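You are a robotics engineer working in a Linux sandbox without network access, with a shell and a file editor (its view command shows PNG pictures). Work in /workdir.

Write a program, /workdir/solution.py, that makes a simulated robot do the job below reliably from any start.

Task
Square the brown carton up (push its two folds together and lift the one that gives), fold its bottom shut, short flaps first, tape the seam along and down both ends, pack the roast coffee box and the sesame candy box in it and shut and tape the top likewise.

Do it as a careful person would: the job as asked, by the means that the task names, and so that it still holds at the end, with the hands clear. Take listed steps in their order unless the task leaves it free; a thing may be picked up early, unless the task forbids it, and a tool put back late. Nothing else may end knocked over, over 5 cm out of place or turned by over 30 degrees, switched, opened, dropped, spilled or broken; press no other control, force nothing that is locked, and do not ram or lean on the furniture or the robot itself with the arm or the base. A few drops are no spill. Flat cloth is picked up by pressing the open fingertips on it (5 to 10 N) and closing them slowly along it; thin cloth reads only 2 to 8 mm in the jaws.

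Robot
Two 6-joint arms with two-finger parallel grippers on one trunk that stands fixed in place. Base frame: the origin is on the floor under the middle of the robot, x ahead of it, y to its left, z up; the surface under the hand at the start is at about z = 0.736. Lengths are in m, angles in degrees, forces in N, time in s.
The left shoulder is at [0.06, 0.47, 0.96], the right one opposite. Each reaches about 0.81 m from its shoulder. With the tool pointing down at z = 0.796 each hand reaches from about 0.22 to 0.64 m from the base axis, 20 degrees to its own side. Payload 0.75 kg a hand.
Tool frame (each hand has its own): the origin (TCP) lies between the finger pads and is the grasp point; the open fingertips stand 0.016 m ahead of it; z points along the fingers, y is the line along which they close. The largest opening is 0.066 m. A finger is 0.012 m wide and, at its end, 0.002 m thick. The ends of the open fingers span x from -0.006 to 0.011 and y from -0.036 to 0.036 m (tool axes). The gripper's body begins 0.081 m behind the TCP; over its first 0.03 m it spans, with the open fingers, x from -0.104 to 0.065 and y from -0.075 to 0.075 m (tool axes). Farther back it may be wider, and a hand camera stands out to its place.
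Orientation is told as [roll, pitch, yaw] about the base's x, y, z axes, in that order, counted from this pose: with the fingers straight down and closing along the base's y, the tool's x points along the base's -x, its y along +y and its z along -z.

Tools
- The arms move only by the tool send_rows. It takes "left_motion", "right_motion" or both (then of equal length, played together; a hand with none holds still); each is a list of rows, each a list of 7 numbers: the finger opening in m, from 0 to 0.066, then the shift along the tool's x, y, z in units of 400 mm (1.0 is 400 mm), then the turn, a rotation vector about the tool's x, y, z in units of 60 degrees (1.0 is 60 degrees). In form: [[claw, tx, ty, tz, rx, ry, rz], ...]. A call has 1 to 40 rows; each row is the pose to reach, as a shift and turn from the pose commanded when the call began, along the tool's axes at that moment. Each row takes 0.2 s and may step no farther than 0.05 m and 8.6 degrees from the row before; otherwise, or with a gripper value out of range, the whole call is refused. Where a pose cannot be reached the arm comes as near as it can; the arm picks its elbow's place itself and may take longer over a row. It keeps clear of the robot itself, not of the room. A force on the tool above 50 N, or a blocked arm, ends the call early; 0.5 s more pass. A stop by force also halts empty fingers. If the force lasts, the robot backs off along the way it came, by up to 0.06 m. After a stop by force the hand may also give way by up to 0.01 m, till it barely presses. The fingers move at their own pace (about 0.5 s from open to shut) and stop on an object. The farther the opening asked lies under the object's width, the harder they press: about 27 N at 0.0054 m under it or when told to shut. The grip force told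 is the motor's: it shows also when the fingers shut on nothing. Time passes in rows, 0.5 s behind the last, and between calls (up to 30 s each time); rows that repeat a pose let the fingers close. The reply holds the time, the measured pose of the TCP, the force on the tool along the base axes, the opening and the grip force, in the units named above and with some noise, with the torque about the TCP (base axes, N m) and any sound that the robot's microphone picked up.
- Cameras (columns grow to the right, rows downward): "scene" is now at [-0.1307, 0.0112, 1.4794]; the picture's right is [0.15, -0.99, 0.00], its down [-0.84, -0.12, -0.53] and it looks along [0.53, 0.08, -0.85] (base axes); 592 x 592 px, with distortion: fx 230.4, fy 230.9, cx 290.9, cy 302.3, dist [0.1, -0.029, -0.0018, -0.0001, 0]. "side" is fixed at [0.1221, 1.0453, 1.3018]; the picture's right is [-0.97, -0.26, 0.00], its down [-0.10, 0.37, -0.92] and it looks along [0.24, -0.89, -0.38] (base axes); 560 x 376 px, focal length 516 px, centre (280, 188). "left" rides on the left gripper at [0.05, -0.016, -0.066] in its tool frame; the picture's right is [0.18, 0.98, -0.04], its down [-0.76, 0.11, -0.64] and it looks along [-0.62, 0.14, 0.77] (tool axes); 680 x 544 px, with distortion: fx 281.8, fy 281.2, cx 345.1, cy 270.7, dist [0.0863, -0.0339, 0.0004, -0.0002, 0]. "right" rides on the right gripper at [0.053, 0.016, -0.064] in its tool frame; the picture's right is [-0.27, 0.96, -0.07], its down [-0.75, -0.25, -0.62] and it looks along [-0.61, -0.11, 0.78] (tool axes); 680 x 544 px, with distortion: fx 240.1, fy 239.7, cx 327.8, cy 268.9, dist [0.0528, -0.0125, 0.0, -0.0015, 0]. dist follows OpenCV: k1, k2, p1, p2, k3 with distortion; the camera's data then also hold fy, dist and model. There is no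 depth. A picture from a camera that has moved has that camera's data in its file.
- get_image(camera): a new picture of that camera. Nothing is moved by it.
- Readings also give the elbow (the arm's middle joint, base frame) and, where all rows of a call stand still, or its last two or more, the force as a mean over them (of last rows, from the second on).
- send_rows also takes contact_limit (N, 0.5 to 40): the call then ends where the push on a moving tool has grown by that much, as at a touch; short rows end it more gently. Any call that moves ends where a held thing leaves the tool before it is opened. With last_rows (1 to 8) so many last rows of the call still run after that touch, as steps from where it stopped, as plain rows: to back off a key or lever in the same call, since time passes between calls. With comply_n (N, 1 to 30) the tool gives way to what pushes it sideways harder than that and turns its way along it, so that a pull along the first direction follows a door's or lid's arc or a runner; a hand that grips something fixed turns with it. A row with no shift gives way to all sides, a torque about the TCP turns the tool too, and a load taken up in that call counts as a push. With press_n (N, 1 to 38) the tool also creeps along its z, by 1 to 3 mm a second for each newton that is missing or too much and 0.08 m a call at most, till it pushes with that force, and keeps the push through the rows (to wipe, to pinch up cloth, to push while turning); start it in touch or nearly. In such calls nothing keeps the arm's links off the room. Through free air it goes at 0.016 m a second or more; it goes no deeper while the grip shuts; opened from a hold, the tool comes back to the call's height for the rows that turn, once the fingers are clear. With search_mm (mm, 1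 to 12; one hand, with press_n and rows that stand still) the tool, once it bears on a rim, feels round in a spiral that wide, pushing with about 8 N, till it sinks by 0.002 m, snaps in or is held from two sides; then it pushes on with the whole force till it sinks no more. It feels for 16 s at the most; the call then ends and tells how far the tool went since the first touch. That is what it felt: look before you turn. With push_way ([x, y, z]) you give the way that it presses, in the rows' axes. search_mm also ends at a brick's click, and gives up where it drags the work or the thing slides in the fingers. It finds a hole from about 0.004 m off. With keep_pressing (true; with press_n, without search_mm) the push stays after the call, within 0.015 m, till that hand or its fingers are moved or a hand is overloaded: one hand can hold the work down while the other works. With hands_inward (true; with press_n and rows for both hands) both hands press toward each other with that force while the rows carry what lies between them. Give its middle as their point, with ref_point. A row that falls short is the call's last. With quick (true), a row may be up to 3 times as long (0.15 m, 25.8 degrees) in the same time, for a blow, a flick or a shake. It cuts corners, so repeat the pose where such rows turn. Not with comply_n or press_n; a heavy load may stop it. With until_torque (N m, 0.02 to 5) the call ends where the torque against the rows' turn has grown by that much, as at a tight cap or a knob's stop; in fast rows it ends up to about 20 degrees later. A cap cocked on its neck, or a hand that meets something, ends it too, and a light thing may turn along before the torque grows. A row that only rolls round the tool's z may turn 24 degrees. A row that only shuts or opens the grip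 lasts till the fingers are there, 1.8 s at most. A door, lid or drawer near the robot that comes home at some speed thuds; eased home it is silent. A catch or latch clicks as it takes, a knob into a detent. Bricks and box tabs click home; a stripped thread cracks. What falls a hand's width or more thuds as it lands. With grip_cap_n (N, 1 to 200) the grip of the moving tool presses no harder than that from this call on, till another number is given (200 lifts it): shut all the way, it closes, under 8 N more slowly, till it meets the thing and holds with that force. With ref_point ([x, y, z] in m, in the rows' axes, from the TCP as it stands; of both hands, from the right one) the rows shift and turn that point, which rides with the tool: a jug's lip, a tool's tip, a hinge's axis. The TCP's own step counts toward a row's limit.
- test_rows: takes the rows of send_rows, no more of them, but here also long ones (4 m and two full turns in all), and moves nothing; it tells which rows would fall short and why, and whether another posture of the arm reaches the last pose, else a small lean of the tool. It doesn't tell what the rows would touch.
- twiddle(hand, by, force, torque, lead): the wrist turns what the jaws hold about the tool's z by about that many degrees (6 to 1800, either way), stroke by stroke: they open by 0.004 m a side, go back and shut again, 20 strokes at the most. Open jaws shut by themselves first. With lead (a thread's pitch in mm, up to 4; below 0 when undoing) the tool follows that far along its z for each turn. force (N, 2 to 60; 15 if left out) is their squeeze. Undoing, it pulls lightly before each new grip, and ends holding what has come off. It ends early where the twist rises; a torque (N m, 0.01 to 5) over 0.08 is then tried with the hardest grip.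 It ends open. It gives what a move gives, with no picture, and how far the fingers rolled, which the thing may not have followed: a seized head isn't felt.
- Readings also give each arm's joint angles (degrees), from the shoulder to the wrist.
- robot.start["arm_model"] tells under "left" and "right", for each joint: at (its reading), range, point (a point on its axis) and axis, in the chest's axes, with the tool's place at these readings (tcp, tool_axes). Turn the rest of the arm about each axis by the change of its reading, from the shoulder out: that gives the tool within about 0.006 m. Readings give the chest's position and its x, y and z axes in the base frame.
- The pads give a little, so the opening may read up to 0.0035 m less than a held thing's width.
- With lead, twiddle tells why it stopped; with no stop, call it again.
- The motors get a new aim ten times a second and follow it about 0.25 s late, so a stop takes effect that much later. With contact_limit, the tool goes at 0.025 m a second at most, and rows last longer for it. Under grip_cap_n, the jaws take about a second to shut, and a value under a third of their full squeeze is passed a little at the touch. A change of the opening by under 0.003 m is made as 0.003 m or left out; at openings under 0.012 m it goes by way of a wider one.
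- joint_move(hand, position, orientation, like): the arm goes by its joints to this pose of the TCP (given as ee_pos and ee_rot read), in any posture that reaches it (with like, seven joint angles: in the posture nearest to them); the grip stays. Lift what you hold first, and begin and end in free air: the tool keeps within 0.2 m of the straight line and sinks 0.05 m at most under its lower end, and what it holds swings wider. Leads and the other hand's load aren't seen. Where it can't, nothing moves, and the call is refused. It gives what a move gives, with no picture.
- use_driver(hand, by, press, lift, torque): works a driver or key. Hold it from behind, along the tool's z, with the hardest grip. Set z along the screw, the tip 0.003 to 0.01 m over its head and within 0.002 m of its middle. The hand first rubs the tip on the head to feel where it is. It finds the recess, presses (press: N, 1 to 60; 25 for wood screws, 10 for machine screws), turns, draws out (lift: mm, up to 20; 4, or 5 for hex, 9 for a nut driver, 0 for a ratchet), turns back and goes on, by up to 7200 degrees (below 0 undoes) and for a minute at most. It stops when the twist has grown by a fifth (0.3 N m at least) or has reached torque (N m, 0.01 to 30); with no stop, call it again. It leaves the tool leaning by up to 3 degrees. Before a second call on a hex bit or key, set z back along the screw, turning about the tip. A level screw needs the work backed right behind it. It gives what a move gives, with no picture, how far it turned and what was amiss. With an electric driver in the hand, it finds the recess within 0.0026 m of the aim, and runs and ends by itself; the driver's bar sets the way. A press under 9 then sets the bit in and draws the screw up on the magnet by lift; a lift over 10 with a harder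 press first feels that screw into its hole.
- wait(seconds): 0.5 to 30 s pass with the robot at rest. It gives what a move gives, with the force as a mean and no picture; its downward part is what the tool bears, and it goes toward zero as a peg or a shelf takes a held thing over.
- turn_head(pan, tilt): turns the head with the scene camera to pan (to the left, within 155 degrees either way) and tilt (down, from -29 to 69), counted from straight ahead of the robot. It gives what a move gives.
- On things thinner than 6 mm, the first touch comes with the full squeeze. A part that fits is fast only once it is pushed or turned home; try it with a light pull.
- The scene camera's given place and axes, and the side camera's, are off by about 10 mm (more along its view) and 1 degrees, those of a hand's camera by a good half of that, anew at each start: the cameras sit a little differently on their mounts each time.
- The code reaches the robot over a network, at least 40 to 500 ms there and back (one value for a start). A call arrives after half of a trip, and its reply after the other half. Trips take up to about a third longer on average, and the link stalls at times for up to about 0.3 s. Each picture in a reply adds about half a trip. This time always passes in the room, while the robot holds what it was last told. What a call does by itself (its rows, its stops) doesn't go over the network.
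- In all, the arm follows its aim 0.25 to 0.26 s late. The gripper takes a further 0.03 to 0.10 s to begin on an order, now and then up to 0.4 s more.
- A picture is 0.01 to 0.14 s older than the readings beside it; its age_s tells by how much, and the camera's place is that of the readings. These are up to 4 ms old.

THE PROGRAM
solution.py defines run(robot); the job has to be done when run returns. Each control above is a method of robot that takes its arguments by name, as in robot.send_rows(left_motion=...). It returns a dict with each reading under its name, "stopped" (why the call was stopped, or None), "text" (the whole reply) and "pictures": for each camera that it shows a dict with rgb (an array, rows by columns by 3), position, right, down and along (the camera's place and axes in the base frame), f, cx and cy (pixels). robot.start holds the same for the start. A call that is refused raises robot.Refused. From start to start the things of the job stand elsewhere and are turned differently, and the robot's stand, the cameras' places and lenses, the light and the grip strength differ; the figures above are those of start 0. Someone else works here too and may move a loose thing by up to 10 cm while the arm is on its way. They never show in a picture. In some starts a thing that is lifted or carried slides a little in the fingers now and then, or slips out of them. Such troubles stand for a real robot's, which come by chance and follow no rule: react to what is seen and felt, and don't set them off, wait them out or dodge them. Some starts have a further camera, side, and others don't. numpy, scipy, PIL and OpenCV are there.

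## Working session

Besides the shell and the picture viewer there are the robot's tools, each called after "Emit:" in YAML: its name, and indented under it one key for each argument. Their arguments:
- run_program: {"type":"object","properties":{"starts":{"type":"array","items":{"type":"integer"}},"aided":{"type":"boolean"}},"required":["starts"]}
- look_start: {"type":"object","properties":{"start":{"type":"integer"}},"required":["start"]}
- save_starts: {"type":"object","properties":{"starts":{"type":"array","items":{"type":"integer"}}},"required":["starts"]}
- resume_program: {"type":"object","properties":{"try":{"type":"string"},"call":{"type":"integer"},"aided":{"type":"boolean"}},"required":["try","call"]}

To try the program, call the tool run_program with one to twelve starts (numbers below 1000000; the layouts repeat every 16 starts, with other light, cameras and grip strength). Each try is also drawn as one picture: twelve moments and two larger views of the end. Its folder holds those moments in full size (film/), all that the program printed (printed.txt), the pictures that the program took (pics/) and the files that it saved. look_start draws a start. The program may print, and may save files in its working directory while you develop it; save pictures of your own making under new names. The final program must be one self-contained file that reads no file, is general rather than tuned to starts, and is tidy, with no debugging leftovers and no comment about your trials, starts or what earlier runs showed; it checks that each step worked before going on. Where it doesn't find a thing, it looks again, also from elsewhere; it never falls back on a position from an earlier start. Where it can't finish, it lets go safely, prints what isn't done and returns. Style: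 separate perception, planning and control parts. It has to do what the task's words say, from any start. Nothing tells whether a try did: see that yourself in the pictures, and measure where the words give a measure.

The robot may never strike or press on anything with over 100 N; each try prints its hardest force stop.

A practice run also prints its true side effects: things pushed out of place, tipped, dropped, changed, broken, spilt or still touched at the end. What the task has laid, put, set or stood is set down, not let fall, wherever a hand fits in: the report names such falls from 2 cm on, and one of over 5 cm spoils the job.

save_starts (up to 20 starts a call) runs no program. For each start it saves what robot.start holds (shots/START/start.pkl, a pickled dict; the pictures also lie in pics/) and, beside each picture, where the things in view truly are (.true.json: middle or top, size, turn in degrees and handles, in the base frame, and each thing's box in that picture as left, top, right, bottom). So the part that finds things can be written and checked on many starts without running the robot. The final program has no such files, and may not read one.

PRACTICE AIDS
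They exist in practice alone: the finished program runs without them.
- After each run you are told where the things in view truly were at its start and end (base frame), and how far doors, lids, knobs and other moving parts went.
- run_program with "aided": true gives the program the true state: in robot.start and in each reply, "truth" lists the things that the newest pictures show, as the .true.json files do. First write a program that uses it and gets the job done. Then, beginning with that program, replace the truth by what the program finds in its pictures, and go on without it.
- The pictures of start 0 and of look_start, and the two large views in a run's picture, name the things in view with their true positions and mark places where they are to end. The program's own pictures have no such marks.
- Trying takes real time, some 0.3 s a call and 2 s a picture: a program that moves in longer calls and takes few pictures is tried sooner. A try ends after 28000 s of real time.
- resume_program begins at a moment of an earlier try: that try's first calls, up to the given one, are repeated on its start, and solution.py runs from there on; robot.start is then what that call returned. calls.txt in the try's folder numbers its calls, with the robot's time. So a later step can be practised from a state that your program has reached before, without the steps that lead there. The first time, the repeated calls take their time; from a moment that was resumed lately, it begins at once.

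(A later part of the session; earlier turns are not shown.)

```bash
        return [("measure the arms", self.calibrate), ("make room", self.make_room), ("open", self.open_up),
                ("stand", self.stand_up), ("square", self.square_up),
                ("short", self.fold_short_flaps), ("long", self.fold_long_flaps), ("gun", self.take_gun), ("tape", self.tape),
                ("back", self.return_gun), ("check", self.check_seal), ("turn", self.turn_over), ("splay", self.splay),
                ("candy", lambda: self.pack("sesame candy box", -0.031)), ("coffee", lambda: self.pack("roast coffee box", 0.031)),
                ("short2", self.fold_short_flaps), ("long2", self.fold_long_flaps), ("gun2", self.take_gun), ("tape2", self.tape),
                ("back2", self.return_gun), ("check2", self.check_seal), ("park", lambda: self.park(self.left, self.right))]


PINCHED = (-1, 0.008)
E
python3 - <<'E'
s=open('/workdir/src/e_planning.py').read()
s=s.replace("def find_route(spheres_at, clearances, start, goal, margin=0.035):","def find_route(spheres_at, clearances, allowed, start, goal, margin=0.035):")
s=s.replace("return np.all(clearances(spheres) > np.minimum(needed - 0.004, margin))","return np.all(clearances(spheres) > np.minimum(needed - 0.004, margin)) and allowed(q)")
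open('/workdir/src/e_planning.py','w').write(s)
E
cat > dev/dry2.py <<'E'
"""kinematic dry run with ideal perception"""
from lib import *
import lib,traceback
class Bot:
    class Refused(Exception): pass
def dry(k,place=None,quiet=False,gun=None,first='make room',last=None):
    t=truth(k); Bot.start=s=start(k); J=Job(Bot); R=J.rig; zt=t['roast coffee box']['foot_top_z'][0]; st=dict(rows=0,calls=0,step='',w={})
    def warn(kind,val):
        f=[f for f in traceback.extract_stack() if 'h_job' in f.filename]; key=(st['step'],kind,f[0].lineno if f[0].name!='<lambda>' else f[1].lineno); st['w'][key]=min(val,st['w'].get(key,9))
    def send(orders,**o):
        st['calls']+=1; st['rows']+=max(map(len,orders.values()))
        for rows in zip(*orders.values()):
            for a,(T,g) in zip(orders,rows):
                if norm((T-a.sent)[:3,3])>.05 or norm(rotation_between(T,a.sent))>8.6: warn('step',0)
                a.sent=T; a.grip=g; q=a.told.nearest(T,a.__dict__.get('cq',a.q))
                if q is None or a.told.margin(q)<0: warn('reach'+a.name[0],0); continue
                a.cq=q; S=arm_spheres(a.told.links(q),g)[:-7]; d=(cuboid_distances(S[:,:3],[Room.DECK])-S[:,3]).min()
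                if d<0: warn('deck'+a.name[0],d)
        for a in orders: a.q=a.aim_q; a.gap=a.grip or (J.boxes[st['box']].size[1] if o.get('grip_cap_n') and not J.held_box else a.gap if J.held_box else .022 if 'gun' in st['step'] else .002)
        A,B=(a.spheres(a.q) for a in R.arms); d=(norm(A[:,None,:3]-B[:,:3])-A[:,3:]-B[:,3]).min()
        if d<-.012: warn('arms',d)
        if J.room:
          for a in orders:
            S=a.spheres(a.q); d=(cuboid_distances(S[8:30,:3],J.things('carton')+[Room.DECK-9])-S[8:30,3]).min()
            if d<-.002 and st['step'][:3] not in('gun','bac'): warn('thing'+a.name[0],d)
    R.send=send; R.wait=lambda s:None
    def see_box(n,*a): st['box']=n; return J.boxes[n]
    def see_carton(g,sp,*a,resting=True): J.flat=None; J.carton=g.resting(zt) if resting else g; return J.carton
    J.see_flat=lambda *a:J.flat; J.see_box=see_box; J.see_gun=lambda *a:J.gun; J.see_carton=see_carton; J.see_held_gun=lambda:None; J.check_seal=lambda:None; R.listen=lambda:'rip snap'
    drag=J.drag
    def dr(h,a,b): drag(h,a,b); J.flat=b
    J.drag=dr
    p=s['pictures']['scene']; v=View(p,told_camera(p)); v.hide(np.vstack([a.spheres(a.q) for a in R.arms])); J.flat=find_flat_carton([v],zt); J.survey(v,zt)
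    if gun is not None: J.gun=placed((*gun[:2],zt,gun[2]))
    J.survey=lambda *a:None; J.sight.look=lambda:[v]; R.play({a:[(PARKED,OPEN,np.zeros(3))] for a in R.arms})
    cp=lib.choose_place
    if place: lib.choose_place=lambda *a:placed((*place,zt,WORK_HEADING))
    t0=time.time(); res='ok'; rows={}
    for n,f in J.steps()[1:]:
        st['step']=n; r0=st['rows']
        try: f()
        except Failure as e: res=f'FAIL {n} {e} {[f.lineno for f in traceback.extract_tb(e.__traceback__) if "h_job" in f.filename]}'; break
        rows[n]=st['rows']-r0
        if n==last: break
    lib.choose_place=cp
    print(k,J.place[:2,3],res,f"{st['calls']}c {st['rows']}r {time.time()-t0:.0f}s",' '.join(f'{a}:{b}@{c}={v*1e3:.0f}' for (a,b,c),v in st['w'].items()),flush=True); return J,rows
if __name__=='__main__':
    for k in sys.argv[1:]: J,rows=dry(int(k))
    print(rows)
E
cd dev; python3 dry2.py 1
```

```text
1 [0.375 0.   ] ok 330c 2001r 8s 
{'make room': 112, 'open': 156, 'stand': 90, 'square': 59, 'short': 97, 'long': 113, 'gun': 41, 'tape': 220, 'back': 64, 'check': 0, 'turn': 130, 'splay': 93, 'candy': 81, 'coffee': 89, 'short2': 155, 'long2': 111, 'gun2': 41, 'tape2': 215, 'back2': 58, 'check2': 0, 'park': 62}
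```

```bash
cd /workdir; ls; wc -l src/*.py
```

```text
dev
pics
runs
shots
solution.py
src
start0
view
  226 src/a_geometry.py
  145 src/b_shapes.py
  368 src/c_vision.py
   51 src/d_calibration.py
  154 src/e_planning.py
  179 src/f_poses.py
  232 src/g_control.py
  582 src/h_job.py
 1937 total
```

```bash
cd /workdir; cat src/a_geometry.py src/b_shapes.py
```

```text
from contextlib import suppress
from copy import copy
from dataclasses import dataclass, replace
from itertools import product

import cv2
import numpy as np
from scipy.ndimage import gaussian_filter1d, map_coordinates
from scipy.optimize import least_squares
from scipy.spatial.transform import Rotation

# ----------------------------------------------------------------------------
# Geometry: poses are 4x4 matrices, lengths in metres, angles in degrees
# ----------------------------------------------------------------------------

X, Y, Z = np.eye(3)
HANDS = ("left", "right")
TOOL_DOWN = np.diag([-1.0, 1.0, -1.0])


def sin(angle):
    return np.sin(np.radians(angle))


def cos(angle):
    return np.cos(np.radians(angle))


def atan2(y, x):
    return np.degrees(np.arctan2(y, x))


def acos(value):
    return np.degrees(np.arccos(np.clip(value, -1.0, 1.0)))


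def wrap(angle, period=360.0):
    return (angle + period / 2) % period - period / 2


def norm(vector):
    return np.linalg.norm(vector, axis=-1)


def unit(vector):
    vector = np.asarray(vector, float)
    return vector / np.maximum(norm(vector)[..., None], 1e-12)


def pose(position=(0, 0, 0), axes=np.eye(3)):
    matrix = np.eye(4)
    matrix[:3, :3] = axes
    matrix[:3, 3] = position
    return matrix


def shift(x=0.0, y=0.0, z=0.0):
    return pose((x, y, z))


def turn_x(angle):
    c, s = cos(angle), sin(angle)
    return np.array([[1, 0, 0, 0], [0, c, -s, 0], [0, s, c, 0], [0, 0, 0, 1.0]])


def turn_y(angle):
    c, s = cos(angle), sin(angle)
    return np.array([[c, 0, s, 0], [0, 1, 0, 0], [-s, 0, c, 0], [0, 0, 0, 1.0]])


def turn_z(angle):
    c, s = cos(angle), sin(angle)
    return np.array([[c, -s, 0, 0], [s, c, 0, 0], [0, 0, 1, 0], [0, 0, 0, 1.0]])


def twist(values):
    """The pose of a shift (first three values) and a rotation vector (last three)."""
    return pose(values[:3], cv2.Rodrigues(np.radians(np.asarray(values[3:6], float)))[0])


def inverse(matrix):
    axes = matrix[:3, :3].T
    return pose(-axes @ matrix[:3, 3], axes)


def apply(matrix, points):
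    return np.asarray(points, float) @ matrix[:3, :3].T + matrix[:3, 3]


def frame(position, z, x=None, y=None):
    """The pose with this z axis whose x (or y) axis is nearest to the given one."""
    z = unit(z)
    if x is None:
        x = unit(np.cross(y, z))
    y = unit(np.cross(z, x))
    return pose(position, np.c_[np.cross(y, z), y, z])


def rotation_between(a, b):
    """The rotation vector, in world axes, that turns pose a into pose b."""
    return Rotation.from_matrix(b[:3, :3] @ a[:3, :3].T).as_rotvec(degrees=True)


def blend(a, b, share):
    axes = twist(np.r_[0, 0, 0, rotation_between(a, b) * share])[:3, :3] @ a[:3, :3]
    return pose(a[:3, 3] + share * (b[:3, 3] - a[:3, 3]), axes)


def heading(matrix):
    return atan2(matrix[1, 0], matrix[0, 0])


def read_pose(position, angles):
    return pose(position, Rotation.from_euler("xyz", angles, degrees=True).as_matrix() @ TOOL_DOWN)


def told_angles(matrix):
    return Rotation.from_matrix(matrix[:3, :3] @ TOOL_DOWN).as_euler("xyz", degrees=True)


def told_camera(picture):
    u, _, v = np.linalg.svd(np.c_[picture["right"], picture["down"], picture["along"]])
    return pose(picture["position"], u @ v)


class Failure(Exception):
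    """A step of the job could not be done."""


class Stopped(Failure):
    """The robot ended a move early."""


# ----------------------------------------------------------------------------
# Arm model
# ----------------------------------------------------------------------------

class Kinematics:
    """Six-joint arm with a spherical wrist and a camera, with the link lengths that the robot tells."""

    FLANGE = pose(axes=[[0, 0, 1], [0, 1, 0], [-1, 0, 0]])

    def __init__(self, hand, start):
        model = start["arm_model"][hand]
        points = np.array(model["point"])
        self.sign = np.sign(model["axis"][0][2])
        self.shoulder = points[1] + np.round(start["chest position"], 3)
        self.limits = np.delete(np.array(model["range"]), 2, axis=0)
        upper = points[3] - points[1]
        self.upper = norm(upper)
        self.crank = atan2(upper @ np.cross(model["axis"][1], Z), upper[2]) - model["at"][1]
        self.fore = norm(points[5] - points[3])
        self.hand = norm(model["tcp"] - points[5])
        self.mount = inverse(read_pose(start[hand + "_ee_pos"], start[hand + "_ee_rot"])) @ told_camera(start["pictures"][hand])
        self.trunk, self.offsets = np.eye(4), np.zeros(6)

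    def corrected(self, trunk, offsets, mount_error):
        other = copy(self)
        other.trunk, other.offsets, other.mount = trunk, offsets, self.mount @ twist(mount_error)
        return other

    def links(self, q):
        """Frames at the shoulder, the elbow, the wrist (before and after its bend) and the tool."""
        q = q + self.offsets
        shoulder = self.trunk @ pose(self.shoulder) @ turn_z(self.sign * q[0]) @ turn_y(q[1] + self.crank - 90)
        elbow = shoulder @ shift(self.upper) @ turn_y(q[2] - self.crank)
        wrist = elbow @ shift(self.fore) @ turn_x(self.sign * q[3])
        bent = wrist @ turn_y(q[4])
        return shoulder, elbow, wrist, bent, bent @ shift(self.hand) @ turn_x(self.sign * q[5]) @ self.FLANGE

    def tool(self, q):
        return self.links(q)[4]

    def camera(self, q):
        return self.tool(q) @ self.mount

    def margin(self, q):
        """How far the joints are from the ends of their ranges."""
        return min((q - self.limits[:, 0]).min(), (self.limits[:, 1] - q).min())

    def postures(self, tool):
        """Both sets of joint angles for a tool pose, whatever their ranges; none if it is too far."""
        tool = inverse(self.trunk) @ tool
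        wrist = tool[:3, 3] - tool[:3, 2] * self.hand - self.shoulder
        span = norm(wrist)
        if span > self.upper + self.fore - 0.002:
            return []
        waist = atan2(wrist[1], wrist[0])
        lift = acos((self.upper ** 2 + span ** 2 - self.fore ** 2) / (2 * self.upper * span))
        knee = acos((self.upper ** 2 + self.fore ** 2 - span ** 2) / (2 * self.upper * self.fore))
        shoulder = 90 - atan2(wrist[2], norm(wrist[:2])) - lift - self.crank
        elbow = 180 - knee + self.crank
        m = (turn_z(waist) @ turn_y(shoulder + elbow - 90)).T @ tool @ self.FLANGE.T
        roll, bend, spin = atan2(m[1, 0], -m[2, 0]), acos(m[0, 0]), atan2(m[0, 1], m[0, 2])
        return [wrap(np.array([self.sign * waist, shoulder, elbow, self.sign * (roll + flip),
                               bend * cos(flip), self.sign * (spin + flip)]) - self.offsets) for flip in (0, 180)]

    def nearest(self, tool, near):
        return min(self.postures(tool), key=lambda q: np.abs(wrap(q - near)).sum(), default=None)

    def solve(self, tool, near):
        """The joint angles for a tool pose that follow on from given ones, or None."""
        q = self.nearest(tool, near)
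        return q if q is not None and self.margin(q) > 1 and np.abs(q - near).max() < 180 else None

    def joint_axes(self, links):
        shoulder, elbow, wrist, bent, _ = links
        axes = np.array([self.sign * Z, shoulder[:3, 1], shoulder[:3, 1],
                         self.sign * elbow[:3, 0], wrist[:3, 1], self.sign * bent[:3, 0]])
        return axes, np.array([link[:3, 3] for link in (shoulder, shoulder, elbow, wrist, wrist, wrist)])

    def jacobian(self, q):
        links = self.links(q)
        axes, origins = self.joint_axes(links)
        return np.c_[np.cross(axes, links[4][:3, 3] - origins), axes].T

    def weight_torques(self, q):
        links = self.links(q)
        axes, origins = self.joint_axes(links)
        torques = np.zeros(6)
        for joints, mass, middle in ((2, 0.79, apply(links[0], (0.227, 0, 0))),
                                     (3, 0.73, apply(links[1], (0.187, 0, 0))),
                                     (5, 0.72, apply(links[4], (-0.008, 0, -0.1)))):
            lever = np.cross(middle - origins[:joints], -9.81 * mass * Z)
            torques[:joints] += (lever * axes[:joints]).sum(axis=1)
        return torques


# ----------------------------------------------------------------------------
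# Shapes: a thing is a list of convex solids, each given by its vertices
# ----------------------------------------------------------------------------

LENGTH, WIDTH, CARD = 0.22, 0.15, 0.004
LONG_HINGE, SHORT_HINGE, FLAP = 0.0505, 0.0465, 0.077
HALF_TUBE = LONG_HINGE + FLAP
HALF_SHUT = LONG_HINGE + CARD / 2
END = LENGTH / 2 + CARD
SIDE = WIDTH / 2 + CARD

BOX_SIZES = {"sesame candy box": (0.111, 0.050, 0.040), "roast coffee box": (0.121, 0.052, 0.060)}

ROLLER, ROLLER_RADIUS = np.array([0.1405, -0.0515, 0.0315]), 0.0122
ROLL, ROLL_RADIUS = np.array([0.0355, 0.009, 0.0315]), 0.054
TAPE_WIDTH = 0.048
GUN_HOLD, GUN_MIDDLE, GUN_WEIGHT = np.array([-0.044, -0.017, 0.022]), np.array([0.005, 0, 0.027]), 4.1

DECK_EDGE, DECK_TOP = 0.18, 0.833
BENCH_HEIGHT = 0.74


def cuboid(low, high):
    return np.array([(x, y, z) for x in (low[0], high[0]) for y in (low[1], high[1]) for z in (low[2], high[2])])


def cylinder(middle, radius, height, sides=24):
    angles = np.arange(sides) * 360 / sides
    ring = np.c_[radius * cos(angles), radius * sin(angles), np.zeros(sides)] + middle
    return np.r_[ring - Z * height / 2, ring + Z * height / 2]


def placed(values):
    """The pose of (x, y, z, heading)."""
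    return shift(*values[:3]) @ turn_z(values[3])


def nudged(matrix, change):
    """A pose shifted, and turned about its own origin, along the room's axes."""
    return pose(matrix[:3, 3] + change[:3], twist(change)[:3, :3] @ matrix[:3, :3])


@dataclass
class Carton:
    """The opened carton round its middle. Flap angles go near, far, right, left and count inward."""

    middle: np.ndarray
    corner: float = 90.0
    upper: tuple = (0, 0, 0, 0)
    lower: float = 0.0

    @classmethod
    def lying(cls, base, corner):
        """On a long wall; base is on the bench under that wall's centre."""
        return cls(base @ shift(WIDTH / 2 * cos(corner), 0, CARD + WIDTH / 2 * sin(corner)) @ turn_x(90), corner)

    @property
    def rim(self):
        return self.middle @ shift(z=LONG_HINGE)

    def end_wall(self, end):
        return self.middle @ shift(end * LENGTH / 2) @ turn_z(self.corner - 90) @ shift(end * CARD / 2)

    def shape(self):
        across = WIDTH / 2 * np.array([cos(self.corner), sin(self.corner), 0])
        walls = ((-LENGTH / 2 * X, self.corner - 90, WIDTH / 2, SHORT_HINGE), (LENGTH / 2 * X, self.corner + 90, WIDTH / 2, SHORT_HINGE),
                 (-across, 90, LENGTH / 2, LONG_HINGE), (across, -90, LENGTH / 2, LONG_HINGE))
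        solids = []
        for (centre, inward, half, hinge), upper in zip(walls, self.upper):
            wall = self.middle @ shift(*centre) @ turn_z(inward) @ shift(-CARD / 2)
            solids.append(apply(wall, cuboid((-CARD / 2, -half, -hinge), (CARD / 2, half, hinge))))
            for way, angle in ((1, upper), (-1, self.lower)):
                flap = cuboid((-CARD / 2, 0.002 - half, 0), (CARD / 2, half - 0.002, way * FLAP))
                solids.append(apply(wall @ shift(z=way * hinge) @ turn_y(way * angle), flap))
        return solids

    def changed(self, change):
        """Shifted (three values), turned (three), sheared (one) and with its upper flaps bent (four)."""
        return Carton(nudged(self.middle, change), self.corner + change[6], tuple(self.upper + change[7:]), self.lower)

    def resting(self, height):
        return replace(self, middle=shift(z=height - np.vstack(self.shape())[:, 2].min()) @ self.middle)


@dataclass
class Box:
    name: str
    base: np.ndarray
    size: np.ndarray

    def shape(self):
        return [apply(self.base, cuboid(self.size * (-0.5, -0.5, 0), self.size * (0.5, 0.5, 1)))]

    def changed(self, change):
        """Shifted (three values), turned (three), scaled (one) and stretched (three)."""
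        return Box(self.name, nudged(self.base, change), self.size * (1 + change[6]) + change[7:])


def flat_top(along):
    """Height of the flat carton's upper face."""
    return 2 * CARD + np.minimum(along + LENGTH / 2, WIDTH) * sin(2)


def flat_shape(base):
    """The upper face of the flat carton, and the long flaps that show from under its short ones."""
    left, crease, right = -LENGTH / 2 - 0.0006, WIDTH - LENGTH / 2, WIDTH + LENGTH / 2 + 0.0006
    plates = ((left, crease, LONG_HINGE), (crease, right, LONG_HINGE),
              (left + 0.0036, crease, SHORT_HINGE + FLAP), (crease, right - 0.0036, HALF_TUBE - 0.0003))
    upper = [[(x, y, flat_top(x)) for x in (a, b) for y in (-half, half)] for a, b, half in plates]
    lower = [(x, y, CARD) for x in (left + 0.004, crease) for y in (0.001 - HALF_TUBE, HALF_TUBE - 0.001)]
    return [apply(base, plate) for plate in upper + [lower]]


def flat_bulk(base):
    return [apply(base, cuboid((-LENGTH / 2, -HALF_TUBE, 0), (LENGTH / 2 + WIDTH, HALF_TUBE, 0.014)))]


def gun_shape(base):
    """The coloured parts of the tape gun, which lies on its side: handle, roll, roller and the tape between them."""
    handle = np.vstack([cuboid((-0.154, -0.0277, 0.012) + bevel, (-0.023, -0.0063, 0.0466) - bevel)
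                        for bevel in 0.0035 * (1 - np.eye(3))])
    roll, roller = cylinder(ROLL, ROLL_RADIUS, TAPE_WIDTH), cylinder(ROLLER, ROLLER_RADIUS, TAPE_WIDTH, 12)
    return [apply(base, part) for part in (handle, roll, roller, np.r_[roller[[7, 19]], roll[[1, 25]]])]


def gun_bulk(base):
    return [apply(base, cuboid((-0.155, -0.03, 0), (-0.015, -0.005, 0.046))),
            apply(base, cuboid((-0.017, -0.05, 0), (0.095, 0.066, 0.058))),
            apply(base, cuboid((0.07, -0.066, 0), (0.155, 0.02, 0.058)))]


def arm_spheres(links, gap):
    """Spheres (x, y, z, radius) that enclose an arm; the hand's come first."""
    shoulder, elbow, wrist, _, tool = links
    hand = [(0.002, side * (gap / 2 + out), z, radius) for side in (-1, 1)
            for out, z, radius in ((0.001, 0.010, 0.007), (0.005, -0.005, 0.013), (0.011, -0.025, 0.022), (0.016, -0.05, 0.029))]
    hand += [(0, y, -0.085, 0.03) for y in (-0.055, -0.02, 0.02, 0.055)]
    hand += [(0.055, 0, -0.078, 0.03), (-0.084, 0, -0.113, 0.038), (-0.01, 0, -0.125, 0.038), (0, 0, -0.165, 0.04)]
    hand = np.array(hand)
    spheres = [np.c_[apply(tool, hand[:, :3]), hand[:, 3]]]
    for start, end in ((wrist, elbow), (elbow, shoulder)):
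        spheres.append(np.c_[np.linspace(start[:3, 3], end[:3, 3], 7, endpoint=False), np.full(7, 0.048)])
    return np.vstack(spheres)
```

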